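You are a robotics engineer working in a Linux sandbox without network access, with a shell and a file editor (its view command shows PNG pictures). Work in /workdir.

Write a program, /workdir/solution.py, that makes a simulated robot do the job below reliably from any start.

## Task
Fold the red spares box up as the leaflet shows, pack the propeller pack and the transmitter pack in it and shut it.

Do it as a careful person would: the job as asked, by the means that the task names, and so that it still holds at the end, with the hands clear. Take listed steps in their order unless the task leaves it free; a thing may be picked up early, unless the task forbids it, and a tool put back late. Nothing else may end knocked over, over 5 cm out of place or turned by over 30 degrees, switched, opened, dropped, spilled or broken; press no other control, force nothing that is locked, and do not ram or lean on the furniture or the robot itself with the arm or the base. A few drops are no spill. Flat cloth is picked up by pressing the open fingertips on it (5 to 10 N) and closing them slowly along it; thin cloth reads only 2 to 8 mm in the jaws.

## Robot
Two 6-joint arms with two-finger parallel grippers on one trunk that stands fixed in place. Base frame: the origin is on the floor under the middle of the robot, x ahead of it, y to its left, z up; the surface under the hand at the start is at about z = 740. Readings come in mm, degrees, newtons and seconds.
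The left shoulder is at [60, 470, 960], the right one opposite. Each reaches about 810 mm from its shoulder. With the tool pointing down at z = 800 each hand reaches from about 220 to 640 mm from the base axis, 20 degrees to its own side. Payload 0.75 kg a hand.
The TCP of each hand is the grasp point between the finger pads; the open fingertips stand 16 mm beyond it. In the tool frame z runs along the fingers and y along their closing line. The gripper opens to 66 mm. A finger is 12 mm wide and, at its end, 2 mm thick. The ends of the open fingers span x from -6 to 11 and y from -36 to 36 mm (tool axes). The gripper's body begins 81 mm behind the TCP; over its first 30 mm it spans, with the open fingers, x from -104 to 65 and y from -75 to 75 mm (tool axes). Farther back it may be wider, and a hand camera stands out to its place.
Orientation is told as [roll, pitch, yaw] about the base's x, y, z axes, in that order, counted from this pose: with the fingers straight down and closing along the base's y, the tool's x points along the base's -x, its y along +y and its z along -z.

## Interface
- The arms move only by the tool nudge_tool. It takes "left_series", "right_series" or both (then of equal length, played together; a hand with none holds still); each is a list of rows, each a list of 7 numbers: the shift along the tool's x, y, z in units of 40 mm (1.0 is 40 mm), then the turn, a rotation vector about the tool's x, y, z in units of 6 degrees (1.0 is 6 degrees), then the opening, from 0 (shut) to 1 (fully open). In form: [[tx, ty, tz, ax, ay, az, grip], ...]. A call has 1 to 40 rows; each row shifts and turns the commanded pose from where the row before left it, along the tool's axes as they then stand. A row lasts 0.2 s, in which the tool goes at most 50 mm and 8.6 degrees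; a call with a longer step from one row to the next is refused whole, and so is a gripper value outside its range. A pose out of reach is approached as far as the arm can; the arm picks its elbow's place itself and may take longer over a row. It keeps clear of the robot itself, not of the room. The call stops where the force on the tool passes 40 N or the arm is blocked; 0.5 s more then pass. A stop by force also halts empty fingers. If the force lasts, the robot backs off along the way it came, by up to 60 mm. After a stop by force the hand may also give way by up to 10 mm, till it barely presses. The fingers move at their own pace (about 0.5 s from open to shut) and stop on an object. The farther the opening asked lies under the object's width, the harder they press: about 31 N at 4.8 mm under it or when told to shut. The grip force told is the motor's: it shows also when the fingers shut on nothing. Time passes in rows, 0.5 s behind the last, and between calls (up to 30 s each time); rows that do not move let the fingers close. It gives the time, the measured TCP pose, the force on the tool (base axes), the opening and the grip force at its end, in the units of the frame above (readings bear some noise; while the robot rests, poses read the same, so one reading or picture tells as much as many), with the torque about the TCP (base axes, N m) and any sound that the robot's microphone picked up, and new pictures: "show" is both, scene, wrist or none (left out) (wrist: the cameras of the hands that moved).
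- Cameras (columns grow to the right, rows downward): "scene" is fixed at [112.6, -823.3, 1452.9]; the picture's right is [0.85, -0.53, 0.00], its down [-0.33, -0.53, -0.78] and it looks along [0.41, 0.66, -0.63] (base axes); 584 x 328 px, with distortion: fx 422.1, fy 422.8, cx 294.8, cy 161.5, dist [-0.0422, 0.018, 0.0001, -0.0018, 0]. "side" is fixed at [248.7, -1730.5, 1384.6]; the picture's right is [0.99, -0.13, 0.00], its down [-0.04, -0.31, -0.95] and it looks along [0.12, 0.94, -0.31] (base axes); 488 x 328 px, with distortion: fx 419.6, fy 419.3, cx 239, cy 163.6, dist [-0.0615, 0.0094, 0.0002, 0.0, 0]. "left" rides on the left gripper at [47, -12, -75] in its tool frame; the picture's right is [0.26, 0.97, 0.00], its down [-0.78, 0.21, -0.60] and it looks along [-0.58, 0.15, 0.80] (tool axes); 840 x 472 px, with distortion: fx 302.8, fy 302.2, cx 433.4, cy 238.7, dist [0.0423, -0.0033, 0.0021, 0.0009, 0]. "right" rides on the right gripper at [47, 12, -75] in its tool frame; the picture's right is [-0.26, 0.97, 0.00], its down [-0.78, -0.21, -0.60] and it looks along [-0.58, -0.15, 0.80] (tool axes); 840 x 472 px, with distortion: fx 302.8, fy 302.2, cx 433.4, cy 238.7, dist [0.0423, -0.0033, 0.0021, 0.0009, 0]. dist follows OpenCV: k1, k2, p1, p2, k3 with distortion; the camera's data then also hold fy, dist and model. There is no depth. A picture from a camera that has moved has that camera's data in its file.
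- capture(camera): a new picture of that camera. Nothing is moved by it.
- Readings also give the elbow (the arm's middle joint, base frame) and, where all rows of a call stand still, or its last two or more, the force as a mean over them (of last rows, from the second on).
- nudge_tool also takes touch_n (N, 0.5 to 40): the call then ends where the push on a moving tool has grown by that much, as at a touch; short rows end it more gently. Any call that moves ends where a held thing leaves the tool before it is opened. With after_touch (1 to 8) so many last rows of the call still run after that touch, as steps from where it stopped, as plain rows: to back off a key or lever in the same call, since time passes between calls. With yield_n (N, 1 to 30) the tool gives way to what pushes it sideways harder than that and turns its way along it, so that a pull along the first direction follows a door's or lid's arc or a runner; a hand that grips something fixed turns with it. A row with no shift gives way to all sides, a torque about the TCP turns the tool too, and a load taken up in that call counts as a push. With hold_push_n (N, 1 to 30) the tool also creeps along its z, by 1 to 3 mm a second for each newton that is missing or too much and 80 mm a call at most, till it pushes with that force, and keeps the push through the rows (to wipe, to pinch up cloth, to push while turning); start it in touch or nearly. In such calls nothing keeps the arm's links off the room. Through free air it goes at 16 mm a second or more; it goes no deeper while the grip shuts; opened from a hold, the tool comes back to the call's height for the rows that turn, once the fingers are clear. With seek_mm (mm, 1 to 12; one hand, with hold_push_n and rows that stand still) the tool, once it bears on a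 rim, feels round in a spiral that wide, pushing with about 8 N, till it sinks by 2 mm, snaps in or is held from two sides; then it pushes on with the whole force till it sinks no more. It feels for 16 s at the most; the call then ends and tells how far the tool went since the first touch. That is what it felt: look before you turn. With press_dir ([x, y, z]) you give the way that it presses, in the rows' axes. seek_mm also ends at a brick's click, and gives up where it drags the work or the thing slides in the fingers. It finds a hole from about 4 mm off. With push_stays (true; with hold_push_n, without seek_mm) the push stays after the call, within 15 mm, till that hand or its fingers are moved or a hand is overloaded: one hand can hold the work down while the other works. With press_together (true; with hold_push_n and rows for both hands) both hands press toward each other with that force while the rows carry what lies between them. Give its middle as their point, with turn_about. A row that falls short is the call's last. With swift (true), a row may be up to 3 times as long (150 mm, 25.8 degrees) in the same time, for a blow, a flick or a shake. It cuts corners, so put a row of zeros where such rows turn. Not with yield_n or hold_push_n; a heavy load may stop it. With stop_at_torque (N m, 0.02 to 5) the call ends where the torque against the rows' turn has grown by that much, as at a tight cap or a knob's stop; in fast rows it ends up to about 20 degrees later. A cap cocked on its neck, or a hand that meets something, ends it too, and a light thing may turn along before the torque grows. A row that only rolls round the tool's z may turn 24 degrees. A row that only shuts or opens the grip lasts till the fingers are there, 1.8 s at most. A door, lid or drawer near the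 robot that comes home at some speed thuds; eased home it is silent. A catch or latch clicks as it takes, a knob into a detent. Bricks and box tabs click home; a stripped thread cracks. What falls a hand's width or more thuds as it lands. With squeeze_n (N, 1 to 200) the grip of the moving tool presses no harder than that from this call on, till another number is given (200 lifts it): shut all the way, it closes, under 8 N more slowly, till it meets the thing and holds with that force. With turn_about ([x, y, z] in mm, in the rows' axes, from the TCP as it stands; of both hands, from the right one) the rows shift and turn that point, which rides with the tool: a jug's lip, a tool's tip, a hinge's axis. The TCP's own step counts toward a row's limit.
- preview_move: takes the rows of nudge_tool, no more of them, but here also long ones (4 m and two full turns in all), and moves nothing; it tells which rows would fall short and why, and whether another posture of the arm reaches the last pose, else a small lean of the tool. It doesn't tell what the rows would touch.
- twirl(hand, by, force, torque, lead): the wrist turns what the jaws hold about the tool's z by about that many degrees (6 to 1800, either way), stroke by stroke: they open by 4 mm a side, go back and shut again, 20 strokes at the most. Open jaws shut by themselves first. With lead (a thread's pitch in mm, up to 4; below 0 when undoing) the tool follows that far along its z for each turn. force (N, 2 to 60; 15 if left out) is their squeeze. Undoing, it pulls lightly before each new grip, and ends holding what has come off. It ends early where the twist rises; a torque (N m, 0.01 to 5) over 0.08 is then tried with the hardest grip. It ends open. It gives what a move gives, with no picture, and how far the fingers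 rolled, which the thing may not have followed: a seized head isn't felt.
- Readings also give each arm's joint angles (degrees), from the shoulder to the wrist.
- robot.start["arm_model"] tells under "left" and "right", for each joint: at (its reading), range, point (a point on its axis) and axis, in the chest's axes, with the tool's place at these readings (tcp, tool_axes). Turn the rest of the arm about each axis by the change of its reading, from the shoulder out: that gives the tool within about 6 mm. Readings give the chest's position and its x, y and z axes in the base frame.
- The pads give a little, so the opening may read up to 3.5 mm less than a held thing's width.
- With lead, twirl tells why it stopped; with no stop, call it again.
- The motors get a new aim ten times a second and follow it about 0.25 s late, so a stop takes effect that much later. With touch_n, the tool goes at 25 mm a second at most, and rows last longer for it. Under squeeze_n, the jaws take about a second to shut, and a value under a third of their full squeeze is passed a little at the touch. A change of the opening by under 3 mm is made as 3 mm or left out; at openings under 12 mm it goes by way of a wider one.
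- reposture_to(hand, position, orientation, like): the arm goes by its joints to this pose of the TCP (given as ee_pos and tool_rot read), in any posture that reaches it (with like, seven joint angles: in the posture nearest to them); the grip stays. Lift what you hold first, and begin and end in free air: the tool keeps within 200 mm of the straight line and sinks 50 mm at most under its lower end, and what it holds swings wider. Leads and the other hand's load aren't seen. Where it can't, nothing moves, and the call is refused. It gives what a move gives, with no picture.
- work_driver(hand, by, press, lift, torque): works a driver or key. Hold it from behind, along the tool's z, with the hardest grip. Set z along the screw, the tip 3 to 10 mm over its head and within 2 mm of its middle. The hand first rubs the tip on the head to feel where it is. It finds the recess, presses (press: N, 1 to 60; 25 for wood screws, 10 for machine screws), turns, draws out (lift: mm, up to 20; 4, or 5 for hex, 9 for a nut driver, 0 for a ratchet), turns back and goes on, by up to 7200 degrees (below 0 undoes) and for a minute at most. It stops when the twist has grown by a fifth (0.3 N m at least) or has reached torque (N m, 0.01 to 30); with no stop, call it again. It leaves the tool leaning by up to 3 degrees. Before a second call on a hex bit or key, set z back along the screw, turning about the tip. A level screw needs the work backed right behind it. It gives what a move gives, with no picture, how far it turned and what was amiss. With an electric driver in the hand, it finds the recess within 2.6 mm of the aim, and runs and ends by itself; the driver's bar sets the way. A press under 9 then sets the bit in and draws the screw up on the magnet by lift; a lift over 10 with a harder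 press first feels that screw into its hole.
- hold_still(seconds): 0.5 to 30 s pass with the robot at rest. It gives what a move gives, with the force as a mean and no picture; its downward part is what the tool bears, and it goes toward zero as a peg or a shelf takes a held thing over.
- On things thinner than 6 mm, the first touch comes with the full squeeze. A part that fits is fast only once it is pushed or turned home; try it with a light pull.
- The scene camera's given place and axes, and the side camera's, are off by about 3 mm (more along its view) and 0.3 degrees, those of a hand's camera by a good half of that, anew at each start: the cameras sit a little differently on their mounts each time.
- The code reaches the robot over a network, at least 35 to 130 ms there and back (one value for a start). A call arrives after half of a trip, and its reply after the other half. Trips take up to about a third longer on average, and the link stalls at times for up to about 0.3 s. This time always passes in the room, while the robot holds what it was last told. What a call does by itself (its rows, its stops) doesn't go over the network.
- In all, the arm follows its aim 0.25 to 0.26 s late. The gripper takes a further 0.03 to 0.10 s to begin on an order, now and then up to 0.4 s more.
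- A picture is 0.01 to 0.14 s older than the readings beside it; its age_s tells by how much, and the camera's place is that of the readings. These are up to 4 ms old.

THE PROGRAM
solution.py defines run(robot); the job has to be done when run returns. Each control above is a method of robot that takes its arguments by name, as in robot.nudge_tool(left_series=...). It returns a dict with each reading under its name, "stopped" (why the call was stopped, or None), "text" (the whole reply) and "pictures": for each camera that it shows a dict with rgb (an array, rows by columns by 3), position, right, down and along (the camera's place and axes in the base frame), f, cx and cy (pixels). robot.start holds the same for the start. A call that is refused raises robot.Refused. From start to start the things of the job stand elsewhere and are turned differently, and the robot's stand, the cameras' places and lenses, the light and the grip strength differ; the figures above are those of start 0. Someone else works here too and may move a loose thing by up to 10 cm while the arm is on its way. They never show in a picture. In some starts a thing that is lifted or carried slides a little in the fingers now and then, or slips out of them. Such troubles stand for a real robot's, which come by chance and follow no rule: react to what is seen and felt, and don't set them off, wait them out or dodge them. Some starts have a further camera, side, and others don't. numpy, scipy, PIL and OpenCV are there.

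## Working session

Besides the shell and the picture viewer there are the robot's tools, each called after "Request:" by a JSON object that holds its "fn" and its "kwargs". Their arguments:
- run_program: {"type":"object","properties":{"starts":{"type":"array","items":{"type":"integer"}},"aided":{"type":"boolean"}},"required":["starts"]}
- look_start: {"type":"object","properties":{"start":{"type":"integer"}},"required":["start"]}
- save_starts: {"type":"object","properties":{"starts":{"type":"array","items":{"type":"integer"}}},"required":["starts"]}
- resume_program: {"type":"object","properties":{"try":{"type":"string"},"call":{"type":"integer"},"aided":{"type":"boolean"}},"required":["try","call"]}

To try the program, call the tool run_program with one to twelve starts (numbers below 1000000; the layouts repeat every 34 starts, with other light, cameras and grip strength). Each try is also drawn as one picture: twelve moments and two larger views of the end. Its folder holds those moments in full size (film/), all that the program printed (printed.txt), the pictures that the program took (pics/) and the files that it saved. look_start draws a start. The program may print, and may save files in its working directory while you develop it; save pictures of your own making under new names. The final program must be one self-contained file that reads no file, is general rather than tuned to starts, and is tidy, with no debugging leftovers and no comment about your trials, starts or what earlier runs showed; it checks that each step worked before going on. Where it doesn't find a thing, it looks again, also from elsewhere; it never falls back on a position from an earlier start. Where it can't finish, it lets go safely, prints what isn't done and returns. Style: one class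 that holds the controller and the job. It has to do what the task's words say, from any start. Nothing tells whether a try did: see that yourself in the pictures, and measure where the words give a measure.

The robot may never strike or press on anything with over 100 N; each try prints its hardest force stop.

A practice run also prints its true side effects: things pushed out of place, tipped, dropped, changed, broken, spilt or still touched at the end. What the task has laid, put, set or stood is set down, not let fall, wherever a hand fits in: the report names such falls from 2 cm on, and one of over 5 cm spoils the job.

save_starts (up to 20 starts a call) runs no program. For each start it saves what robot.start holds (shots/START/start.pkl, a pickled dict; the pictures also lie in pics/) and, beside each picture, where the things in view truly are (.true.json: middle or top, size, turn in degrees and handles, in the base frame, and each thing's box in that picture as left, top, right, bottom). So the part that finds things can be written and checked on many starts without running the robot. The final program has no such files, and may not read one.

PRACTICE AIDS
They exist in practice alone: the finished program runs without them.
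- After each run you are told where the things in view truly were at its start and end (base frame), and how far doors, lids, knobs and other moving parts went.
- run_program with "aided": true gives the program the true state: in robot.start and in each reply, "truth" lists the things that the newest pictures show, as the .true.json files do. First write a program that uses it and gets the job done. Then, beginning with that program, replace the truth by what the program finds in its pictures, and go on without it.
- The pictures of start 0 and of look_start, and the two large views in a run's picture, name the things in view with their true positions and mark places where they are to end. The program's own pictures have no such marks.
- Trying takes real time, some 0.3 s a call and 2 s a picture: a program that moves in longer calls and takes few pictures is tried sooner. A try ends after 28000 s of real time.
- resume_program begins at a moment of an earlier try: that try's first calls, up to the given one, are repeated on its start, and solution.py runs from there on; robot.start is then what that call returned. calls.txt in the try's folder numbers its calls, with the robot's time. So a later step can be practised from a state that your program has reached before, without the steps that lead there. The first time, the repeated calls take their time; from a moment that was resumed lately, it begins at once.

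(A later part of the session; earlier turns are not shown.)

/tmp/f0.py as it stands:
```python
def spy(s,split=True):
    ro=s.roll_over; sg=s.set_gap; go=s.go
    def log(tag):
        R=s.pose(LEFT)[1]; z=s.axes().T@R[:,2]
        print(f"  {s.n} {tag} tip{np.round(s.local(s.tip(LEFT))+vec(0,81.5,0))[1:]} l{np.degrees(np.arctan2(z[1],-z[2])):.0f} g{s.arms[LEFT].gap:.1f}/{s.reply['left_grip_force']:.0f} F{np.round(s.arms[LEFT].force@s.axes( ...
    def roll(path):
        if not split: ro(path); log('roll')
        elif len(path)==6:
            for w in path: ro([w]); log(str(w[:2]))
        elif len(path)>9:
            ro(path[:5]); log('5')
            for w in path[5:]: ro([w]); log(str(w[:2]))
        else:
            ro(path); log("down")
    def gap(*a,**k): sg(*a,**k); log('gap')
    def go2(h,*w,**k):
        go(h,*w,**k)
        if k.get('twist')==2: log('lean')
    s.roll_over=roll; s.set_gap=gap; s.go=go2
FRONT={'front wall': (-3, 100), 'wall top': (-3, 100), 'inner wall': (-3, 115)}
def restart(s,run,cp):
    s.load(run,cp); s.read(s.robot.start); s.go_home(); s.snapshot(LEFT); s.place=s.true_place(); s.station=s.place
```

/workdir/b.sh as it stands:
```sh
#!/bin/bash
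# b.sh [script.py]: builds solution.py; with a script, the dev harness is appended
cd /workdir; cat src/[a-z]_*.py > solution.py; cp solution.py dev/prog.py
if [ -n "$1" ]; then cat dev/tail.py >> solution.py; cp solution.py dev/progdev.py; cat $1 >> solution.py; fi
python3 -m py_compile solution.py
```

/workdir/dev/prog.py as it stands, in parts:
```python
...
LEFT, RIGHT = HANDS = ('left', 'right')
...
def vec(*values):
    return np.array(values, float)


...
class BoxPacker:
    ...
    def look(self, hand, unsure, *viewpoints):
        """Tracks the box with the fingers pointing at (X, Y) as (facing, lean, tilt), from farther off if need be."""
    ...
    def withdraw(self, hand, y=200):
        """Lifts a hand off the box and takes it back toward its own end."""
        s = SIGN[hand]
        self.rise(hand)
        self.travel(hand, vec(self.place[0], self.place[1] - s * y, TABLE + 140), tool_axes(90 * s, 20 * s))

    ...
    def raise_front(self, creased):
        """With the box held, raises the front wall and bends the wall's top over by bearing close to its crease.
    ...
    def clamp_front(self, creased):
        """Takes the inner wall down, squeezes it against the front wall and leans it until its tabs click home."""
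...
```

Request:
{"fn": "run_program", "kwargs": {"starts": [32,31,0,5,19,25,13,22], "aided": true}}

```text
start 32: the program ran to its end; ended at 1792 s after 788 calls; force stops 0; side effects: none; picture: runs/065_start32/film.png
truly, at the start (base frame, mm): red spares box middle [275.0, -46.0, 741.0], turned 164.0 degrees; propeller pack middle [552.0, 103.0, 749.0], turned 130.0 degrees; red spares box inside top [274.0, -47.0, 743.0], turned 164.0 degrees; transmitter pack middle [372.0, 228.0, 749.0], turned -44.0 degrees; red spares box left back ear middle [352.0, -180.0, 741.0], turned to 0.0 degrees (shut 90.0, open 0.0); red spares box left side middle [382.0, -77.0, 741.0], turned to -0.0 degrees (shut 90.0, open 0.0); red spares box back wall middle [245.0, -149.0, 741.0], turned to -0.0 degrees (shut 90.0, open 0.0); red spares box left lid wing middle [312.0, -278.0, 741.0], turned to 0.0 degrees (shut 90.0, open 0.0); red spares box inner wall middle [321.0, 112.0, 741.0], turned to -0.0 degrees (shut 90.0, open 0.0); red spares box lid middle [216.0, -247.0, 741.0], turned to -0.0 degrees (shut 90.0, open 0.0); red spares box left front ear middle [413.0, 26.0, 741.0], turned to -0.0 degrees (shut 90.0, open 0.0); red spares box wall top middle [313.0, 85.0, 741.0], turned to -0.0 degrees (shut 90.0, open 0.0); red spares box front wall middle [305.0, 57.0, 741.0], turned to -0.0 degrees (shut 90.0, open 0.0); red spares box right side middle [167.0, -14.0, 741.0], turned to -0.0 degrees (shut 90.0, open 0.0); red spares box right front ear middle [198.0, 89.0, 741.0], turned to -0.0 degrees (shut 90.0, open 0.0); red spares box lid flap middle [188.0, -340.0, 741.0], turned to 0.0 degrees (shut 90.0, open 0.0)
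truly, at the end (base frame, mm): red spares box middle [381.0, 76.0, 741.0], turned -180.0 degrees; propeller pack middle [382.0, 100.0, 752.0], turned -180.0 degrees; red spares box inside top [381.0, 74.0, 743.0], turned -180.0 degrees; transmitter pack middle [383.0, 38.0, 752.0], turned 1.0 degrees; red spares box right lid wing middle [299.0, 72.0, 772.0], turned to 90.6 degrees (shut 90.0, open 0.0); red spares box right side middle [295.0, 76.0, 767.0], turned to 89.6 degrees (shut 90.0, open 0.0); red spares box right front ear middle [324.0, 154.0, 767.0], turned to 89.6 degrees (shut 90.0, open 0.0); red spares box lid middle [381.0, 69.0, 792.0], turned to 92.8 degrees (shut 90.0, open 0.0); red spares box wall top middle [381.0, 155.0, 793.0], turned to 80.9 degrees (shut 90.0, open 0.0); red spares box lid flap middle [381.0, 146.0, 770.0], turned to 86.9 degrees (shut 90.0, open 0.0); red spares box inner wall middle [381.0, 151.0, 768.0], turned to 98.2 degrees (shut 90.0, open 0.0); red spares box front wall middle [381.0, 158.0, 767.0], turned to 89.5 degrees (shut 90.0, open 0.0); red spares box back wall middle [381.0, -7.0, 767.0], turned to 87.6 degrees (shut 90.0, open 0.0); red spares box left front ear middle [439.0, 155.0, 767.0], turned to 89.6 degrees (shut 90.0, open 0.0); red spares box left lid wing middle [461.0, 72.0, 772.0], turned to 95.2 degrees (shut 90.0, open 0.0); red spares box left back ear middle [440.0, -2.0, 767.0], turned to 89.5 degrees (shut 90.0, open 0.0)
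truly, parts that move: red spares box left back ear turns from 90 (shut) to 0 (open) degrees: 0 at the start, -30.5 to 148.9 on the way, 89.5 at the end; red spares box left side turns from 90 (shut) to 0 (open) degrees: -0 at the start, -0.1 to 147.4 on the way, 89.3 at the end; red spares box back wall turns from 90 (shut) to 0 (open) degrees: -0 at the start, -0.7 to 90.5 on the way, 87.6 at the end; red spares box left lid wing turns from 90 (shut) to 0 (open) degrees: 0 at the start, 0 to 162.7 on the way, 95.2 at the end; red spares box inner wall turns from 90 (shut) to 0 (open) degrees: -0 at the start, -0.1 to 110.7 on the way, 98.2 at the end; red spares box lid turns from 90 (shut) to 0 (open) degrees: -0 at the start, -1 to 92.8 on the way, 92.8 at the end; red spares box left front ear turns from 90 (shut) to 0 (open) degrees: -0 at the start, -30.6 to 151.6 on the way, 89.6 at the end; red spares box wall top turns from 90 (shut) to 0 (open) degrees: -0 at the start, -0.1 to 85.9 on the way, 80.9 at the end

start 31: the program ran to its end; ended at 2317 s after 1039 calls; force stops 0; side effects: none; picture: runs/065_start31/film.png
truly, at the start (base frame, mm): red spares box middle [445.0, -293.0, 741.0], turned 15.0 degrees; propeller pack middle [379.0, 124.0, 749.0], turned 32.0 degrees; red spares box inside top [445.0, -292.0, 743.0], turned 15.0 degrees; transmitter pack middle [559.0, 94.0, 749.0], turned 149.0 degrees; red spares box back wall middle [417.0, -190.0, 741.0], turned to -0.0 degrees (shut 90.0, open 0.0); red spares box right side middle [553.0, -263.0, 741.0], turned to 0.0 degrees (shut 90.0, open 0.0); red spares box left side middle [337.0, -323.0, 741.0], turned to 0.0 degrees (shut 90.0, open 0.0); red spares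 box right back ear middle [525.0, -161.0, 741.0], turned to 0.0 degrees (shut 90.0, open 0.0); red spares box front wall middle [474.0, -397.0, 741.0], turned to -0.0 degrees (shut 90.0, open 0.0); red spares box left back ear middle [309.0, -220.0, 741.0], turned to 0.0 degrees (shut 90.0, open 0.0); red spares box lid flap middle [363.0, 2.0, 741.0], turned to 0.0 degrees (shut 90.0, open 0.0); red spares box wall top middle [481.0, -425.0, 741.0], turned to -0.0 degrees (shut 90.0, open 0.0); red spares box right front ear middle [582.0, -367.0, 741.0], turned to -0.0 degrees (shut 90.0, open 0.0); red spares box left front ear middle [366.0, -427.0, 741.0], turned to -0.0 degrees (shut 90.0, open 0.0); red spares box lid middle [389.0, -92.0, 741.0], turned to 0.0 degrees (shut 90.0, open 0.0); red spares box inner wall middle [489.0, -452.0, 741.0], turned to -0.0 degrees (shut 90.0, open 0.0)
truly, at the end (base frame, mm): red spares box middle [384.0, 73.0, 741.0], turned -176.0 degrees; propeller pack middle [383.0, 98.0, 752.0], turned 4.0 degrees; red spares box inside top [384.0, 71.0, 743.0], turned -176.0 degrees; transmitter pack middle [386.0, 36.0, 752.0], turned -176.0 degrees; red spares box right lid wing middle [302.0, 63.0, 772.0], turned to 90.1 degrees (shut 90.0, open 0.0); red spares box right side middle [297.0, 66.0, 767.0], turned to 89.7 degrees (shut 90.0, open 0.0); red spares box right front ear middle [321.0, 147.0, 767.0], turned to 89.6 degrees (shut 90.0, open 0.0); red spares box wall top middle [378.0, 151.0, 793.0], turned to 82.4 degrees (shut 90.0, open 0.0); red spares box lid middle [384.0, 66.0, 792.0], turned to 93.0 degrees (shut 90.0, open 0.0); red spares box lid flap middle [379.0, 143.0, 770.0], turned to 86.8 degrees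 (shut 90.0, open 0.0); red spares box inner wall middle [378.0, 147.0, 768.0], turned to 96.7 degrees (shut 90.0, open 0.0); red spares box front wall middle [378.0, 154.0, 767.0], turned to 89.5 degrees (shut 90.0, open 0.0); red spares box right back ear middle [332.0, -10.0, 767.0], turned to 89.4 degrees (shut 90.0, open 0.0); red spares box back wall middle [390.0, -10.0, 767.0], turned to 87.6 degrees (shut 90.0, open 0.0); red spares box left front ear middle [435.0, 155.0, 767.0], turned to 89.6 degrees (shut 90.0, open 0.0); red spares box left lid wing middle [463.0, 75.0, 772.0], turned to 98.2 degrees (shut 90.0, open 0.0)
truly, parts that move: red spares box back wall turns from 90 (shut) to 0 (open) degrees: -0 at the start, -1.1 to 90.5 on the way, 87.6 at the end; red spares box right side turns from 90 (shut) to 0 (open) degrees: 0 at the start, -0.1 to 153 on the way, 89.7 at the end; red spares box left side turns from 90 (shut) to 0 (open) degrees: 0 at the start, -0.1 to 155.5 on the way, 89.7 at the end; red spares box right back ear turns from 90 (shut) to 0 (open) degrees: 0 at the start, -52.9 to 149.5 on the way, 89.4 at the end; red spares box front wall turns from 90 (shut) to 0 (open) degrees: -0 at the start, -0.2 to 90.6 on the way, 89.5 at the end; red spares box left back ear turns from 90 (shut) to 0 (open) degrees: 0 at the start, -61 to 149.1 on the way, 89.5 at the end; red spares box lid flap turns from 90 (shut) to 0 (open) degrees: 0 at the start, 0 to 110.2 on the way, 86.8 at the end; red spares box wall top turns from 90 (shut) to 0 (open) degrees: -0 at the start, -0.2 to 96.7 on the way, 82.4 at the end

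start 0: the program ran to its end; ended at 2916 s after 1130 calls; force stops 0; side effects: none; picture: runs/065_start0/film.png
truly, at the start (base frame, mm): red spares box middle [416.0, -175.0, 741.0], turned -149.0 degrees; propeller pack middle [345.0, 149.0, 749.0], turned 150.0 degrees; red spares box inside top [417.0, -176.0, 743.0], turned -149.0 degrees; transmitter pack middle [458.0, 193.0, 749.0], turned 88.0 degrees; red spares box right front ear middle [265.0, -141.0, 741.0], turned to -0.0 degrees (shut 90.0, open 0.0); red spares box right side middle [320.0, -233.0, 741.0], turned to 0.0 degrees (shut 90.0, open 0.0); red spares box inner wall middle [331.0, -34.0, 741.0], turned to -0.0 degrees (shut 90.0, open 0.0); red spares box front wall middle [361.0, -83.0, 741.0], turned to -0.0 degrees (shut 90.0, open 0.0); red spares box wall top middle [346.0, -58.0, 741.0], turned to -0.0 degrees (shut 90.0, open 0.0); red spares box right back ear middle [376.0, -324.0, 741.0], turned to 0.0 degrees (shut 90.0, open 0.0); red spares box left front ear middle [457.0, -25.0, 741.0], turned to -0.0 degrees (shut 90.0, open 0.0); red spares box back wall middle [472.0, -267.0, 741.0], turned to -0.0 degrees (shut 90.0, open 0.0); red spares box left side middle [512.0, -117.0, 741.0], turned to 0.0 degrees (shut 90.0, open 0.0); red spares box left back ear middle [567.0, -209.0, 741.0], turned to 0.0 degrees (shut 90.0, open 0.0); red spares box right lid wing middle [439.0, -409.0, 741.0], turned to 0.0 degrees (shut 90.0, open 0.0); red spares box lid middle [524.0, -354.0, 741.0], turned to 0.0 degrees (shut 90.0, open 0.0)
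truly, at the end (base frame, mm): red spares box middle [415.0, 155.0, 751.0], turned 123.0 degrees; propeller pack middle [388.0, 289.0, 749.0], turned 179.0 degrees; red spares box inside top [413.0, 154.0, 752.0], turned 123.0 degrees; transmitter pack middle [527.0, 291.0, 749.0], turned 180.0 degrees; red spares box lid flap middle [266.0, 60.0, 917.0], turned to 48.3 degrees (shut 90.0, open 0.0); red spares box right lid wing middle [253.0, 147.0, 837.0], turned to 93.9 degrees (shut 90.0, open 0.0); red spares box right side middle [366.0, 227.0, 776.0], turned to 89.2 degrees (shut 90.0, open 0.0); red spares box wall top middle [476.0, 195.0, 810.0], turned to 90.2 degrees (shut 90.0, open 0.0); red spares box right front ear middle [447.0, 244.0, 785.0], turned to 89.6 degrees (shut 90.0, open 0.0); red spares box right back ear middle [320.0, 165.0, 768.0], turned to 102.1 degrees (shut 90.0, open 0.0); red spares box inner wall middle [475.0, 194.0, 785.0], turned to 89.0 degrees (shut 90.0, open 0.0); red spares box lid middle [282.0, 70.0, 827.0], turned to 52.1 degrees (shut 90.0, open 0.0); red spares box front wall middle [481.0, 198.0, 786.0], turned to 89.4 degrees (shut 90.0, open 0.0); red spares box left lid wing middle [339.0, 12.0, 837.0], turned to 97.0 degrees (shut 90.0, open 0.0); red spares box left front ear middle [509.0, 148.0, 785.0], turned to 89.6 degrees (shut 90.0, open 0.0); red spares box back wall middle [326.0, 98.0, 749.0], turned to 22.8 degrees (shut 90.0, open 0.0)
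truly, parts that move: red spares box right front ear turns from 90 (shut) to 0 (open) degrees: -0 at the start, -36.2 to 151.8 on the way, 89.6 at the end; red spares box right side turns from 90 (shut) to 0 (open) degrees: 0 at the start, 0 to 148.6 on the way, 89.2 at the end; red spares box inner wall turns from 90 (shut) to 0 (open) degrees: -0 at the start, -0.4 to 108.6 on the way, 89 at the end; red spares box front wall turns from 90 (shut) to 0 (open) degrees: -0 at the start, -0.2 to 90.6 on the way, 89.4 at the end; red spares box wall top turns from 90 (shut) to 0 (open) degrees: -0 at the start, -0.2 to 96.7 on the way, 90.2 at the end; red spares box right back ear turns from 90 (shut) to 0 (open) degrees: 0 at the start, -36.1 to 171.5 on the way, 102.1 at the end; red spares box left front ear turns from 90 (shut) to 0 (open) degrees: -0 at the start, -63 to 151.7 on the way, 89.6 at the end; red spares box back wall turns from 90 (shut) to 0 (open) degrees: -0 at the start, -1 to 56.5 on the way, 22.8 at the end

start 5: the program ran to its end; ended at 1955 s after 846 calls; force stops 1, the hardest at 40 N; side effects: none; picture: runs/065_start5/film.png
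truly, at the start (base frame, mm): red spares box middle [394.0, -178.0, 741.0], turned -154.0 degrees; propeller pack middle [315.0, 162.0, 749.0], turned 5.0 degrees; red spares box inside top [395.0, -179.0, 743.0], turned -154.0 degrees; transmitter pack middle [456.0, 80.0, 749.0], turned 68.0 degrees; red spares box back wall middle [441.0, -274.0, 741.0], turned to -0.0 degrees (shut 90.0, open 0.0); red spares box right side middle [293.0, -226.0, 741.0], turned to 0.0 degrees (shut 90.0, open 0.0); red spares box right back ear middle [339.0, -322.0, 741.0], turned to 0.0 degrees (shut 90.0, open 0.0); red spares box front wall middle [348.0, -81.0, 741.0], turned to -0.0 degrees (shut 90.0, open 0.0); red spares box left side middle [495.0, -129.0, 741.0], turned to 0.0 degrees (shut 90.0, open 0.0); red spares box right front ear middle [247.0, -129.0, 741.0], turned to -0.0 degrees (shut 90.0, open 0.0); red spares box left back ear middle [541.0, -225.0, 741.0], turned to 0.0 degrees (shut 90.0, open 0.0); red spares box lid middle [485.0, -366.0, 741.0], turned to 0.0 degrees (shut 90.0, open 0.0); red spares box right lid wing middle [394.0, -413.0, 741.0], turned to 0.0 degrees (shut 90.0, open 0.0); red spares box wall top middle [335.0, -55.0, 741.0], turned to -0.0 degrees (shut 90.0, open 0.0); red spares box inner wall middle [323.0, -29.0, 741.0], turned to -0.0 degrees (shut 90.0, open 0.0); red spares box left front ear middle [448.0, -32.0, 741.0], turned to -0.0 degrees (shut 90.0, open 0.0)
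truly, at the end (base frame, mm): red spares box middle [383.0, 75.0, 741.0], turned -179.0 degrees; propeller pack middle [382.0, 100.0, 752.0], turned 1.0 degrees; red spares box inside top [383.0, 73.0, 743.0], turned -179.0 degrees; transmitter pack middle [383.0, 39.0, 752.0], turned -179.0 degrees; red spares box right lid wing middle [300.0, 70.0, 772.0], turned to 89.6 degrees (shut 90.0, open 0.0); red spares box right side middle [296.0, 74.0, 767.0], turned to 89.6 degrees (shut 90.0, open 0.0); red spares box right front ear middle [324.0, 153.0, 767.0], turned to 89.6 degrees (shut 90.0, open 0.0); red spares box lid middle [383.0, 68.0, 792.0], turned to 93.1 degrees (shut 90.0, open 0.0); red spares box wall top middle [381.0, 154.0, 793.0], turned to 80.6 degrees (shut 90.0, open 0.0); red spares box lid flap middle [381.0, 145.0, 770.0], turned to 86.7 degrees (shut 90.0, open 0.0); red spares box right back ear middle [326.0, -4.0, 767.0], turned to 89.4 degrees (shut 90.0, open 0.0); red spares box inner wall middle [381.0, 150.0, 768.0], turned to 98.5 degrees (shut 90.0, open 0.0); red spares box front wall middle [381.0, 157.0, 767.0], turned to 89.5 degrees (shut 90.0, open 0.0); red spares box back wall middle [384.0, -7.0, 767.0], turned to 87.6 degrees (shut 90.0, open 0.0); red spares box left front ear middle [439.0, 155.0, 767.0], turned to 89.6 degrees (shut 90.0, open 0.0); red spares box left lid wing middle [463.0, 73.0, 772.0], turned to 95.3 degrees (shut 90.0, open 0.0)
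truly, parts that move: red spares box back wall turns from 90 (shut) to 0 (open) degrees: -0 at the start, -0.8 to 90.5 on the way, 87.6 at the end; red spares box right side turns from 90 (shut) to 0 (open) degrees: 0 at the start, 0 to 151.5 on the way, 89.6 at the end; red spares box right back ear turns from 90 (shut) to 0 (open) degrees: 0 at the start, -47.5 to 149.4 on the way, 89.4 at the end; red spares box front wall turns from 90 (shut) to 0 (open) degrees: -0 at the start, -0.2 to 90.5 on the way, 89.5 at the end; red spares box left side turns from 90 (shut) to 0 (open) degrees: 0 at the start, 0 to 154.9 on the way, 89.4 at the end; red spares box right front ear turns from 90 (shut) to 0 (open) degrees: -0 at the start, -47.5 to 152 on the way, 89.6 at the end; red spares box left back ear turns from 90 (shut) to 0 (open) degrees: 0 at the start, -59 to 149.2 on the way, 89.5 at the end; red spares box lid turns from 90 (shut) to 0 (open) degrees: 0 at the start, -1.2 to 93.1 on the way, 93.1 at the end

start 19: the program ran to its end; ended at 2179 s after 958 calls; force stops 0; side effects: none; picture: runs/065_start19/film.png
truly, at the start (base frame, mm): red spares box middle [275.0, -72.0, 741.0], turned -167.0 degrees; propeller pack middle [358.0, 225.0, 749.0], turned 77.0 degrees; red spares box inside top [275.0, -74.0, 743.0], turned -167.0 degrees; transmitter pack middle [497.0, 49.0, 749.0], turned 176.0 degrees; red spares box back wall middle [299.0, -177.0, 741.0], turned to -0.0 degrees (shut 90.0, open 0.0); red spares box left side middle [384.0, -47.0, 741.0], turned to 0.0 degrees (shut 90.0, open 0.0); red spares box inner wall middle [238.0, 88.0, 741.0], turned to -0.0 degrees (shut 90.0, open 0.0); red spares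 box front wall middle [251.0, 32.0, 741.0], turned to -0.0 degrees (shut 90.0, open 0.0); red spares box wall top middle [245.0, 60.0, 741.0], turned to -0.0 degrees (shut 90.0, open 0.0); red spares box left back ear middle [408.0, -151.0, 741.0], turned to 0.0 degrees (shut 90.0, open 0.0); red spares box right back ear middle [190.0, -202.0, 741.0], turned to 0.0 degrees (shut 90.0, open 0.0); red spares box left front ear middle [360.0, 57.0, 741.0], turned to -0.0 degrees (shut 90.0, open 0.0); red spares box lid middle [322.0, -276.0, 741.0], turned to 0.0 degrees (shut 90.0, open 0.0); red spares box left lid wing middle [422.0, -257.0, 741.0], turned to 0.0 degrees (shut 90.0, open 0.0); red spares box right lid wing middle [223.0, -302.0, 741.0], turned to 0.0 degrees (shut 90.0, open 0.0); red spares box lid flap middle [344.0, -371.0, 741.0], turned to 0.0 degrees (shut 90.0, open 0.0)
truly, at the end (base frame, mm): red spares box middle [405.0, 160.0, 751.0], turned 150.0 degrees; propeller pack middle [390.0, 291.0, 749.0], turned -1.0 degrees; red spares box inside top [405.0, 159.0, 752.0], turned 150.0 degrees; transmitter pack middle [529.0, 291.0, 749.0], turned 179.0 degrees; red spares box wall top middle [442.0, 223.0, 810.0], turned to 92.1 degrees (shut 90.0, open 0.0); red spares box right side middle [329.0, 201.0, 776.0], turned to 89.5 degrees (shut 90.0, open 0.0); red spares box front wall middle [445.0, 228.0, 785.0], turned to 89.5 degrees (shut 90.0, open 0.0); red spares box inner wall middle [441.0, 222.0, 784.0], turned to 87.1 degrees (shut 90.0, open 0.0); red spares box lid flap middle [285.0, -47.0, 872.0], turned to 50.1 degrees (shut 90.0, open 0.0); red spares box left front ear middle [493.0, 196.0, 785.0], turned to 89.6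 degrees (shut 90.0, open 0.0); red spares box right lid wing middle [249.0, 48.0, 814.0], turned to 98.0 degrees (shut 90.0, open 0.0); red spares box left side middle [479.0, 114.0, 776.0], turned to 89.5 degrees (shut 90.0, open 0.0); red spares box left lid wing middle [387.0, -32.0, 814.0], turned to 95.7 degrees (shut 90.0, open 0.0); red spares box left back ear middle [415.0, 60.0, 767.0], turned to 87.9 degrees (shut 90.0, open 0.0); red spares box back wall middle [352.0, 68.0, 743.0], turned to 9.0 degrees (shut 90.0, open 0.0); red spares box lid middle [312.0, -1.0, 797.0], turned to 42.0 degrees (shut 90.0, open 0.0)
truly, parts that move: red spares box back wall turns from 90 (shut) to 0 (open) degrees: -0 at the start, -1.3 to 31.3 on the way, 9 at the end; red spares box left side turns from 90 (shut) to 0 (open) degrees: 0 at the start, 0 to 147.8 on the way, 89.5 at the end; red spares box inner wall turns from 90 (shut) to 0 (open) degrees: -0 at the start, -0.1 to 106.7 on the way, 87.1 at the end; red spares box front wall turns from 90 (shut) to 0 (open) degrees: -0 at the start, -0.3 to 90.5 on the way, 89.5 at the end; red spares box wall top turns from 90 (shut) to 0 (open) degrees: -0 at the start, -0 to 93.3 on the way, 92.1 at the end; red spares box left back ear turns from 90 (shut) to 0 (open) degrees: 0 at the start, -32 to 150.9 on the way, 87.9 at the end; red spares box right back ear turns from 90 (shut) to 0 (open) degrees: 0 at the start, -62.3 to 148.5 on the way, 86.6 at the end; red spares box left front ear turns from 90 (shut) to 0 (open) degrees: -0 at the start, -32.1 to 152.7 on the way, 89.6 at the end

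start 25: the program ran to its end; ended at 1898 s after 847 calls; force stops 0; side effects: none; picture: runs/065_start25/film.png
truly, at the start (base frame, mm): red spares box middle [434.0, -121.0, 741.0], turned 157.0 degrees; propeller pack middle [466.0, 186.0, 749.0], turned 133.0 degrees; red spares box inside top [434.0, -123.0, 743.0], turned 157.0 degrees; transmitter pack middle [644.0, 167.0, 749.0], turned -36.0 degrees; red spares box right back ear middle [290.0, -176.0, 741.0], turned to 0.0 degrees (shut 90.0, open 0.0); red spares box right side middle [331.0, -78.0, 741.0], turned to -0.0 degrees (shut 90.0, open 0.0); red spares box back wall middle [393.0, -220.0, 741.0], turned to -0.0 degrees (shut 90.0, open 0.0); red spares box right lid wing middle [258.0, -278.0, 741.0], turned to 0.0 degrees (shut 90.0, open 0.0); red spares box right front ear middle [373.0, 21.0, 741.0], turned to -0.0 degrees (shut 90.0, open 0.0); red spares box lid middle [353.0, -314.0, 741.0], turned to -0.0 degrees (shut 90.0, open 0.0); red spares box front wall middle [476.0, -23.0, 741.0], turned to -0.0 degrees (shut 90.0, open 0.0); red spares box wall top middle [487.0, 4.0, 741.0], turned to -0.0 degrees (shut 90.0, open 0.0); red spares box left back ear middle [496.0, -263.0, 741.0], turned to 0.0 degrees (shut 90.0, open 0.0); red spares box left side middle [538.0, -165.0, 741.0], turned to -0.0 degrees (shut 90.0, open 0.0); red spares box inner wall middle [499.0, 30.0, 741.0], turned to -0.0 degrees (shut 90.0, open 0.0); red spares box left lid wing middle [445.0, -357.0, 741.0], turned to 0.0 degrees (shut 90.0, open 0.0)
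truly, at the end (base frame, mm): red spares box middle [381.0, 101.0, 741.0], turned -178.0 degrees; propeller pack middle [381.0, 127.0, 752.0], turned -178.0 degrees; red spares box inside top [381.0, 99.0, 743.0], turned -178.0 degrees; transmitter pack middle [386.0, 65.0, 752.0], turned 2.0 degrees; red spares box right lid wing middle [300.0, 93.0, 770.0], turned to 90.2 degrees (shut 90.0, open 0.0); red spares box right side middle [295.0, 97.0, 767.0], turned to 89.8 degrees (shut 90.0, open 0.0); red spares box right front ear middle [321.0, 177.0, 767.0], turned to 89.6 degrees (shut 90.0, open 0.0); red spares box wall top middle [378.0, 179.0, 793.0], turned to 82.9 degrees (shut 90.0, open 0.0); red spares box lid middle [381.0, 93.0, 790.0], turned to 94.3 degrees (shut 90.0, open 0.0); red spares box inner wall middle [378.0, 175.0, 768.0], turned to 96.2 degrees (shut 90.0, open 0.0); red spares box lid flap middle [378.0, 171.0, 766.0], turned to 85.5 degrees (shut 90.0, open 0.0); red spares box right back ear middle [326.0, 20.0, 767.0], turned to 89.5 degrees (shut 90.0, open 0.0); red spares box front wall middle [378.0, 182.0, 767.0], turned to 89.5 degrees (shut 90.0, open 0.0); red spares box back wall middle [385.0, 18.0, 767.0], turned to 87.7 degrees (shut 90.0, open 0.0); red spares box left front ear middle [435.0, 181.0, 767.0], turned to 89.6 degrees (shut 90.0, open 0.0); red spares box left lid wing middle [462.0, 99.0, 770.0], turned to 95.3 degrees (shut 90.0, open 0.0)
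truly, parts that move: red spares box right back ear turns from 90 (shut) to 0 (open) degrees: 0 at the start, -59.8 to 148.9 on the way, 89.5 at the end; red spares box right side turns from 90 (shut) to 0 (open) degrees: -0 at the start, -0 to 155.1 on the way, 89.8 at the end; red spares box back wall turns from 90 (shut) to 0 (open) degrees: -0 at the start, -1.3 to 90.5 on the way, 87.7 at the end; red spares box right lid wing turns from 90 (shut) to 0 (open) degrees: 0 at the start, 0 to 167.3 on the way, 90.2 at the end; red spares box right front ear turns from 90 (shut) to 0 (open) degrees: -0 at the start, -59.8 to 152.8 on the way, 89.6 at the end; red spares box lid turns from 90 (shut) to 0 (open) degrees: -0 at the start, -0.4 to 94.3 on the way, 94.3 at the end; red spares box front wall turns from 90 (shut) to 0 (open) degrees: -0 at the start, -0.7 to 90.5 on the way, 89.5 at the end; red spares box wall top turns from 90 (shut) to 0 (open) degrees: -0 at the start, -0.1 to 96.3 on the way, 82.9 at the end

start 13: the program ran to its end; ended at 1259 s after 556 calls; force stops 0; side effects: none; picture: runs/065_start13/film.png
truly, at the start (base frame, mm): red spares box middle [464.0, 21.0, 741.0], turned 179.0 degrees; propeller pack middle [343.0, 286.0, 749.0], turned 35.0 degrees; red spares box inside top [464.0, 19.0, 743.0], turned 179.0 degrees; transmitter pack middle [496.0, 297.0, 749.0], turned -170.0 degrees; red spares box right side middle [352.0, 23.0, 741.0], turned to 0.0 degrees (shut 90.0, open 0.0); red spares box right back ear middle [351.0, -84.0, 741.0], turned to 0.0 degrees (shut 90.0, open 0.0); red spares box back wall middle [463.0, -86.0, 741.0], turned to -0.0 degrees (shut 90.0, open 0.0); red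 spares box right front ear middle [354.0, 131.0, 741.0], turned to -0.0 degrees (shut 90.0, open 0.0); red spares box right lid wing middle [359.0, -190.0, 741.0], turned to 0.0 degrees (shut 90.0, open 0.0); red spares box inner wall middle [467.0, 186.0, 741.0], turned to -0.0 degrees (shut 90.0, open 0.0); red spares box front wall middle [466.0, 128.0, 741.0], turned to -0.0 degrees (shut 90.0, open 0.0); red spares box lid middle [461.0, -188.0, 741.0], turned to 0.0 degrees (shut 90.0, open 0.0); red spares box wall top middle [467.0, 157.0, 741.0], turned to -0.0 degrees (shut 90.0, open 0.0); red spares box left side middle [577.0, 19.0, 741.0], turned to 0.0 degrees (shut 90.0, open 0.0); red spares box left back ear middle [575.0, -88.0, 741.0], turned to 0.0 degrees (shut 90.0, open 0.0); red spares box left lid wing middle [562.0, -193.0, 741.0], turned to 0.0 degrees (shut 90.0, open 0.0)
truly, at the end (base frame, mm): red spares box middle [336.0, -67.0, 742.0], turned -175.0 degrees; propeller pack middle [383.0, 288.0, 749.0], turned 0.0 degrees; red spares box inside top [336.0, -68.0, 743.0], turned -175.0 degrees; transmitter pack middle [496.0, 297.0, 749.0], turned -170.0 degrees; red spares box lid middle [353.0, -275.0, 741.0], turned to 0.0 degrees (shut 90.0, open 0.0); red spares box right back ear middle [284.0, -152.0, 767.0], turned to 85.2 degrees (shut 90.0, open 0.0); red spares box left back ear middle [401.0, -142.0, 768.0], turned to 84.8 degrees (shut 90.0, open 0.0); red spares box right lid wing middle [252.0, -287.0, 742.0], turned to 0.3 degrees (shut 90.0, open 0.0); red spares box back wall middle [345.0, -174.0, 742.0], turned to -0.0 degrees (shut 90.0, open 0.0); red spares box lid flap middle [361.0, -372.0, 742.0], turned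 to 0.1 degrees (shut 90.0, open 0.0); red spares box left lid wing middle [455.0, -270.0, 742.0], turned to 0.1 degrees (shut 90.0, open 0.0); red spares box wall top middle [326.0, 46.0, 785.0], turned to 33.8 degrees (shut 90.0, open 0.0); red spares box inner wall middle [328.0, 23.0, 797.0], turned to 74.1 degrees (shut 90.0, open 0.0); red spares box right side middle [249.0, -74.0, 767.0], turned to 89.8 degrees (shut 90.0, open 0.0); red spares box left side middle [423.0, -59.0, 767.0], turned to 87.9 degrees (shut 90.0, open 0.0); red spares box front wall middle [328.0, 30.0, 762.0], turned to 52.3 degrees (shut 90.0, open 0.0)
truly, parts that move: red spares box right side turns from 90 (shut) to 0 (open) degrees: 0 at the start, 0 to 151.1 on the way, 89.8 at the end; red spares box right back ear turns from 90 (shut) to 0 (open) degrees: 0 at the start, -46 to 148.9 on the way, 85.2 at the end; red spares box back wall turns from 90 (shut) to 0 (open) degrees: -0 at the start, -0.9 to 4.5 on the way, -0 at the end; red spares box right front ear turns from 90 (shut) to 0 (open) degrees: -0 at the start, -46.1 to 150.8 on the way, 88.8 at the end; red spares box right lid wing turns from 90 (shut) to 0 (open) degrees: 0 at the start, 0 to 0.4 on the way, 0.3 at the end; red spares box inner wall turns from 90 (shut) to 0 (open) degrees: -0 at the start, -0.3 to 126.6 on the way, 74.1 at the end; red spares box front wall turns from 90 (shut) to 0 (open) degrees: -0 at the start, -0.3 to 90.6 on the way, 52.3 at the end; red spares box lid turns from 90 (shut) to 0 (open) degrees: 0 at the start, -0.4 to 0.2 on the way, 0 at the end

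start 22: the program ran to its end; ended at 1849 s after 807 calls; force stops 0; side effects: none; picture: runs/065_start22/film.png
truly, at the start (base frame, mm): red spares box middle [444.0, -284.0, 741.0], turned 174.0 degrees; propeller pack middle [418.0, 110.0, 749.0], turned -99.0 degrees; red spares box inside top [444.0, -286.0, 743.0], turned 174.0 degrees; transmitter pack middle [591.0, -23.0, 749.0], turned -15.0 degrees; red spares box right back ear middle [322.0, -379.0, 741.0], turned to 0.0 degrees (shut 90.0, open 0.0); red spares box right side middle [332.0, -273.0, 741.0], turned to 0.0 degrees (shut 90.0, open 0.0); red spares box back wall middle [433.0, -391.0, 741.0], turned to -0.0 degrees (shut 90.0, open 0.0); red spares box right lid wing middle [321.0, -485.0, 741.0], turned to 0.0 degrees (shut 90.0, open 0.0); red spares box lid middle [423.0, -492.0, 741.0], turned to 0.0 degrees (shut 90.0, open 0.0); red spares box right front ear middle [343.0, -166.0, 741.0], turned to -0.0 degrees (shut 90.0, open 0.0); red spares box front wall middle [455.0, -178.0, 741.0], turned to -0.0 degrees (shut 90.0, open 0.0); red spares box left back ear middle [545.0, -402.0, 741.0], turned to 0.0 degrees (shut 90.0, open 0.0); red spares box left side middle [556.0, -296.0, 741.0], turned to 0.0 degrees (shut 90.0, open 0.0); red spares box wall top middle [458.0, -149.0, 741.0], turned to -0.0 degrees (shut 90.0, open 0.0); red spares box left lid wing middle [524.0, -506.0, 741.0], turned to 0.0 degrees (shut 90.0, open 0.0); red spares box inner wall middle [461.0, -121.0, 741.0], turned to -0.0 degrees (shut 90.0, open 0.0)
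truly, at the end (base frame, mm): red spares box middle [383.0, 82.0, 741.0], turned -174.0 degrees; propeller pack middle [381.0, 108.0, 752.0], turned 5.0 degrees; transmitter pack middle [389.0, 44.0, 752.0], turned 5.0 degrees; red spares box right lid wing middle [302.0, 69.0, 770.0], turned to 90.1 degrees (shut 90.0, open 0.0); red spares box right side middle [297.0, 73.0, 767.0], turned to 90.3 degrees (shut 90.0, open 0.0); red spares box right front ear middle [319.0, 154.0, 767.0], turned to 89.6 degrees (shut 90.0, open 0.0); red spares box wall top middle [375.0, 160.0, 793.0], turned to 87.2 degrees (shut 90.0, open 0.0); red spares box lid middle [384.0, 75.0, 790.0], turned to 94.4 degrees (shut 90.0, open 0.0); red spares box inner wall middle [376.0, 156.0, 768.0], turned to 92.0 degrees (shut 90.0, open 0.0); red spares box lid flap middle [376.0, 151.0, 766.0], turned to 85.4 degrees (shut 90.0, open 0.0); red spares box right back ear middle [333.0, -2.0, 767.0], turned to 89.5 degrees (shut 90.0, open 0.0); red spares box front wall middle [375.0, 163.0, 767.0], turned to 89.4 degrees (shut 90.0, open 0.0); red spares box back wall middle [391.0, -1.0, 767.0], turned to 87.7 degrees (shut 90.0, open 0.0); red spares box left front ear middle [432.0, 165.0, 767.0], turned to 89.6 degrees (shut 90.0, open 0.0); red spares box left lid wing middle [464.0, 85.0, 770.0], turned to 94.2 degrees (shut 90.0, open 0.0); red spares box left side middle [469.0, 90.0, 767.0], turned to 89.9 degrees (shut 90.0, open 0.0)
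truly, parts that move: red spares box right back ear turns from 90 (shut) to 0 (open) degrees: 0 at the start, -57.9 to 150.1 on the way, 89.5 at the end; red spares box right side turns from 90 (shut) to 0 (open) degrees: 0 at the start, 0 to 154.5 on the way, 90.3 at the end; red spares box back wall turns from 90 (shut) to 0 (open) degrees: -0 at the start, -0.9 to 90.5 on the way, 87.7 at the end; red spares box right lid wing turns from 90 (shut) to 0 (open) degrees: 0 at the start, 0 to 163.1 on the way, 90.1 at the end; red spares box lid turns from 90 (shut) to 0 (open) degrees: 0 at the start, -1.2 to 94.4 on the way, 94.4 at the end; red spares box right front ear turns from 90 (shut) to 0 (open) degrees: -0 at the start, -57.9 to 152.6 on the way, 89.6 at the end; red spares box front wall turns from 90 (shut) to 0 (open) degrees: -0 at the start, -0.5 to 90.5 on the way, 89.4 at the end; red spares box left back ear turns from 90 (shut) to 0 (open) degrees: 0 at the start, -53.6 to 148.4 on the way, 89.5 at the end
```

```bash
cd /workdir; cp -r src src_065; for s in 0 19; do echo "## $s"; sed -n '/== 6 at/,/== 7 at/p' runs/065_start$s/o.txt | cut -c1-150; sed -n '/== 10 at/,$p' runs/065_start$s/o.txt | cut -c1-150 | head -9; done;  echo "## 13"; sed -n '/== 6 at/,$p' runs/065_start13/o.txt | grep -v jump | cut -c1-150 | head -22
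```

```text
## 0
== 6 at call 420 t=904.9 cpu=58
 see 424 r  153/160 [372.8  16.8 180.8] e[-0.2 -2.2 -0.2] 
 see 431 r  138/161 [342.1 -52.6 179.1] e[ 0.1 -3.6  0.1] nbe=86/71 fbe=85/81
 see 437 l  317/334 [341.8 -50.9 179. ] e[-0.2 -1.9  0. ] fw=3/0 wt=-2/0 iw=-1/-0 nbe=86/71 fbe=85/81
 pinch 451 level 1.0
 see 455 l  318/340 [342.9 -60.7 179. ] e[-0.1 -0.7  0. ] fw=3/-0 wt=-3/1 iw=3/6 nbe=86/72 fbe=85/81
   ! 466 Fl [-5.9 14.5 30.4] ['pinch', 'tip_up', 'go']
 pinch 469 level 1.3
 see 473 l  329/347 [345.3 -72.6 180.4] e[ 0.3 -1.6  0.4] fw=3/-0 wt=-3/0 iw=6/10 nbe=86/72 fbe=85/81
 see 477 r  147/163 [345.2 -73.  180.4] e[ 0.2 -2.   0.4] iw=6/10 nbe=86/72 fbe=85/81
 see 484 r  142/162 [338.5 -61.9 180.2] e[ 0.5 -1.9  0.2] iw=6/10 nbe=86/72 fbe=85/81
 see 490 l  316/337 [338.4 -61.3 180.1] e[ 0.4 -1.3  0.1] fw=3/0 wt=-2/0 iw=6/10 nbe=86/72 fbe=85/81
 pinch 504 level 1.4
 see 508 l  333/350 [340.2 -71.8 180.8] e[ 0.2 -1.8 -0.2] fw=3/-0 wt=-3/0 iw=8/13 nbe=86/72 fbe=85/81
   ! 525 heard click, click
 see 531 l  244/257 [342.7 -77.6 180.1] e[-1.3 -2.6  0.1] fw=88/90 wt=75/79 iw=105/100 nbe=86/72 fbe=85/81
== 7 at call 531 t=None cpu=82
== 10 at call 734 t=None cpu=108
 see 740 l  270/288 [385.7  79.6 181.6] e[ 1.7 -2.4 -0.4] bw=-1/-0 lid=1/0 nbe=86/77
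 see 757 l  277/300 [389.2  70.6 181.7] e[ 1.2 -2.4 -0.3] bw=10/5 lid=12/19 nbe=86/79
 see 772 l  287/306 [391.   73.7 182.9] e[ 1.  -2.3 -0.1] bw=14/14 lid=44/45
 see 787 l  280/301 [392.7  74.1 183.4] e[ 1.7 -1.9 -0.6] bw=16/16 lid=57/57 nbe=86/95
 see 802 l  275/300 [394.1  75.1 183.3] e[ 1.1 -1.9  0.3] bw=18/18 lid=59/59 nbe=86/101
 see 817 l  262/289 [395.3  75.5 183.3] e[ 1.3 -1.5  0.3] bw=21/21 lid=61/61 nbe=86/102
Setback in "fold the back wall": the back wall does not stay up
   jump 830 left ['whole', 'persist', 'let_go', 'go_home']
## 19
== 6 at call 425 t=900.4 cpu=62
 see 429 r  156/157 [377.2  19.8 180.8] e[-2.8 -2.2  0.8] 
 see 436 r  142/165 [341.4 -51.4 181.1] e[-2.6 -2.4  0.1] nbe=86/76 fbe=85/76
 see 442 l  321/339 [341.2 -51.9 181.1] e[-2.8 -2.9  0.1] fw=3/0 wt=-2/0 iw=-2/-0 nbe=86/76 fbe=85/76
 pinch 456 level 1.2
 see 460 l  337/353 [342.2 -65.8 180.8] e[-2.8 -1.8  0.8] fw=3/-0 wt=-3/1 iw=2/5 nbe=86/76 fbe=85/76
 pinch 474 level 1.4
 see 478 l  338/356 [343.3 -81.5 180.3] e[-2.7 -2.5  0.3] fw=3/-0 wt=-3/1 iw=5/10 nbe=86/76 fbe=85/76
 see 482 r  137/159 [343.6 -81.6 180.4] e[-2.4 -2.6  0.4] iw=5/10 nbe=86/76 fbe=85/76
 see 489 r  138/160 [338.3 -61.6 180.3] e[-1.7 -2.6  0.3] iw=5/10 nbe=86/76 fbe=85/76
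 see 495 l  331/355 [337.4 -61.8 180.3] e[-2.6 -2.8  0.3] fw=3/0 wt=-3/0 iw=5/10 nbe=86/76 fbe=85/76
 pinch 509 level 1.3
 see 513 l  344/362 [339.  -77.3 180.3] e[-2.  -3.3  0.3] fw=4/-0 wt=-3/1 iw=11/15 nbe=86/76 fbe=85/76
   ! 535 heard click, click
 see 541 l  282/304 [339.1 -82.5 180.5] e[-3.9 -3.5  0.5] fw=89/90 wt=90/79 iw=99/100 nbe=86/76 fbe=85/76
 see 545 r  99/121 [340.8 -81.9 180.7] e[-2.2 -2.9  0.7] wt=90/79 nbe=86/76 fbe=85/76
 see 552 r  103/125 [336.7 -63.3 181. ] e[-2.3 -2.3 -0. ] wt=90/79 nbe=86/76 fbe=85/76
 see 558 l  283/312 [335.1 -64.4 180.9] e[-3.9 -3.4 -0.1] fw=89/90 wt=90/79 iw=99/100 nbe=86/76 fbe=85/76
== 7 at call 558 t=None cpu=90
== 10 at call 802 t=None cpu=118
 see 808 l  269/293 [388.9  76.8 180.9] e[-1.1 -3.2 -0.1] bw=-1/-0 lid=2/0 nbe=86/77
 see 825 l  249/310 [390.4  78.2 181.9] e[-1.6 -2.8 -0.1] wt=79/89 iw=100/90 bw=4/1 lid=20/25 nbe=86/78 nw=98/90
 see 840 l FAILED 142/272 [390.4  78.2 181.9] e[-14.6 -81.8  31.9] t6 wt=79/92 iw=100/87 bw=42/9 lid=0/42
 see 844 l FAILED 207/311 [390.4  78.2 181.9] e[-14.6 -81.8  31.9] t6 wt=79/92 iw=100/87 bw=42/9 lid=0/42
   jump 845 left ['look_at_lid', 'look', 'find_box', 'go_home']
   jump 846 right ['look_at_lid', 'look', 'find_box', 'go_home']
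Setback in "fold the back wall": the box is not where or as it should be
   jump 863 left ['whole', 'persist', 'let_go', 'go_home']
## 13
== 6 at call 331 t=721.9 cpu=49
 see 335 r  156/158 [374.2  18.2 182.9] e[ 2.2  0.2 -0.1] 
 see 342 r  156/159 [336.8 -60.3 182.7] e[ 1.8  0.7 -0.3] 
 see 348 l  316/336 [336.2 -61.2 182.5] e[ 1.2 -0.2 -0.5] fw=3/0 wt=-2/0 iw=-2/-0
 pinch 363 level 1.6
 see 367 l  316/342 [336.4 -69.2 182.6] e[ 1.4 -0.2 -0.4] fw=3/-0 wt=-3/1 iw=6/9 ffe=86/82
 pinch 382 level 1.5
 see 386 l  321/347 [337.  -81.2 182.3] e[ 2.  -0.2  0.3] fw=3/-0 wt=-2/1 iw=10/15 ffe=86/82
 see 390 r  159/160 [337.3 -80.  182.4] e[2.3 1.  0.4] iw=10/15 ffe=86/82
 see 397 r  157/159 [336.1 -64.  182.3] e[2.1 0.  0.3] iw=10/15 ffe=86/82
 see 403 l  312/344 [336.  -64.8 182.2] e[ 2.  -0.8  0.2] fw=4/0 wt=-3/1 iw=11/15 ffe=86/82
 see 432 l  282/317 [337.2 -68.4 183.1] e[1.2 2.6 0.1] fw=54/52 wt=50/32 iw=55/74 nfe=85/89
 see 453 l  266/311 [336.7 -68.7 183.8] e[ 0.7  2.3 -0.2] fw=54/52 wt=50/33 iw=57/74 nfe=85/89
   ! STOP 463 stopped in row 6 (left hand): the held thing left the tool; the commanded pose is now the measured one ['fold_front', 'clamp_front', 'ro
Setback in "fold and lock the front wall": stopped in row 6 (left hand): the held thing left the tool; the commanded pose is now the measured one
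 see 475 l  277/313 [335.2 -65.8 184. ] e[ 1.2  1.2 -0. ] fw=54/52 wt=43/34 iw=64/74 nfe=85/89
 see 496 l  279/322 [336.6 -69.4 184.5] e[ 0.6  1.6 -0.5] fw=54/52 wt=50/34 iw=57/74 nfe=85/89
   ! STOP 506 stopped in row 5 (left hand): the held thing left the tool; the commanded pose is now the measured one ['fold_front', 'clamp_front', 'ro
Setback in "fold and lock the front wall": stopped in row 5 (left hand): the held thing left the tool; the commanded pose is now the measured one
 see 518 l  276/322 [336.4 -67.8 184.6] e[ 1.4  2.2 -0.4] fw=54/52 wt=47/34 iw=60/74 nfe=85/89
   ! STOP 528 stopped in row 5 (left hand): the held thing left the tool; the commanded pose is now the measured one ['fold_front', 'clamp_front', 'ro
Setback in "fold and lock the front wall": stopped in row 5 (left hand): the held thing left the tool; the commanded pose is now the measured one
```

```bash
cd /workdir; for s in 32 31 5 25 22; do echo -n "$s: "; sed -n '/== 10 at/,/== 11 at/p' runs/065_start$s/o.txt | grep see | sed 's/.*\] //' | tr '\n' '|'; echo; sed -n '/== 6 at/,/== 7 at/p' runs/065_start$s/o.txt | grep -o "pinch\|click\|iw=[-0-9/]*\|STOP" | tr '\n' ' '; echo; done; grep -h "STOP\|HH\|reach" runs/065_start{32,31,5,25,22}/o.txt | cut -c1-200 | head; grep -h "^ pinch" runs/065*/o.txt | wc -l
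cat /tmp/f0.py > /tmp/f2.py; cat >> /tmp/f2.py <<'E'
def script(s):
    restart(s,'065_start13','6'); s.angles['inner wall']=12; s.arms[LEFT].level=vec(0,0,1.5); spy(s); s.withdraw(RIGHT)
    s.look(LEFT,FRONT,(0, -130, 90, 12, 0), (30, -110, 180, 15, -20))
    s.raise_front(False); s.clamp_front(False)
    s.look(LEFT,FRONT,(0, -70, 90, 12, 0), (30, -50, 180, -9, -20))
E
./b.sh /tmp/f2.py
```

```text
32: bw=-1/-0 lid=2/0|bw=23/23 lid=-1/-1 nw=97/91|bw=39/42 lid=3/0 nw=97/91|
iw=-2/-0 pinch iw=5/10 pinch iw=9/14 iw=9/14 iw=9/14 iw=5/14 click click iw=105/100 
31: bw=-0/-0 lid=0/0|bw=23/20 lid=-5/-1 nw=96/90|bw=43/42 lid=-0/0 nw=96/90|
iw=-2/-0 pinch iw=2/5 pinch pinch iw=6/12 iw=6/12 iw=6/12 iw=2/12 pinch iw=11/18 click click iw=99/98 
5: bw=-1/-0 lid=1/0|bw=20/21 lid=-0/-1 nw=95/90|bw=36/41 lid=4/0 nw=95/90|
iw=0/0 pinch iw=3/6 STOP pinch pinch iw=3/6 pinch pinch iw=9/13 iw=9/13 iw=9/13 iw=9/13 click click iw=105/99 
25: bw=-1/-0 lid=1/0|bw=20/20 lid=1/1 nw=98/90|bw=39/40 lid=3/2 nw=98/90|
iw=-1/-0 pinch iw=6/10 pinch iw=11/16 iw=11/16 iw=11/16 iw=8/16 click click iw=105/99 
22: bw=-1/-0 lid=1/0|bw=21/21 lid=-2/-1 nw=96/90|bw=42/41 lid=-0/0 nw=96/90|
iw=-1/-0 pinch iw=3/6 pinch iw=9/12 click click iw=98/100 
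   ! 612 left hand out of reach row 2 (row 2: joint 2 at its end (1 is at the shoulder); short by 4.0 mm and 2.0 degrees)
   ! 200 HH8 ['fold_side', 'pinch', 'pinch', 'go']
   ! STOP 454 stopped in row 4 (left hand): the force on the tool passed its limit at 40 N (the readings are from after the  ['pinch', 'pinch', 'tip_up', 'go', 'move']
67
```

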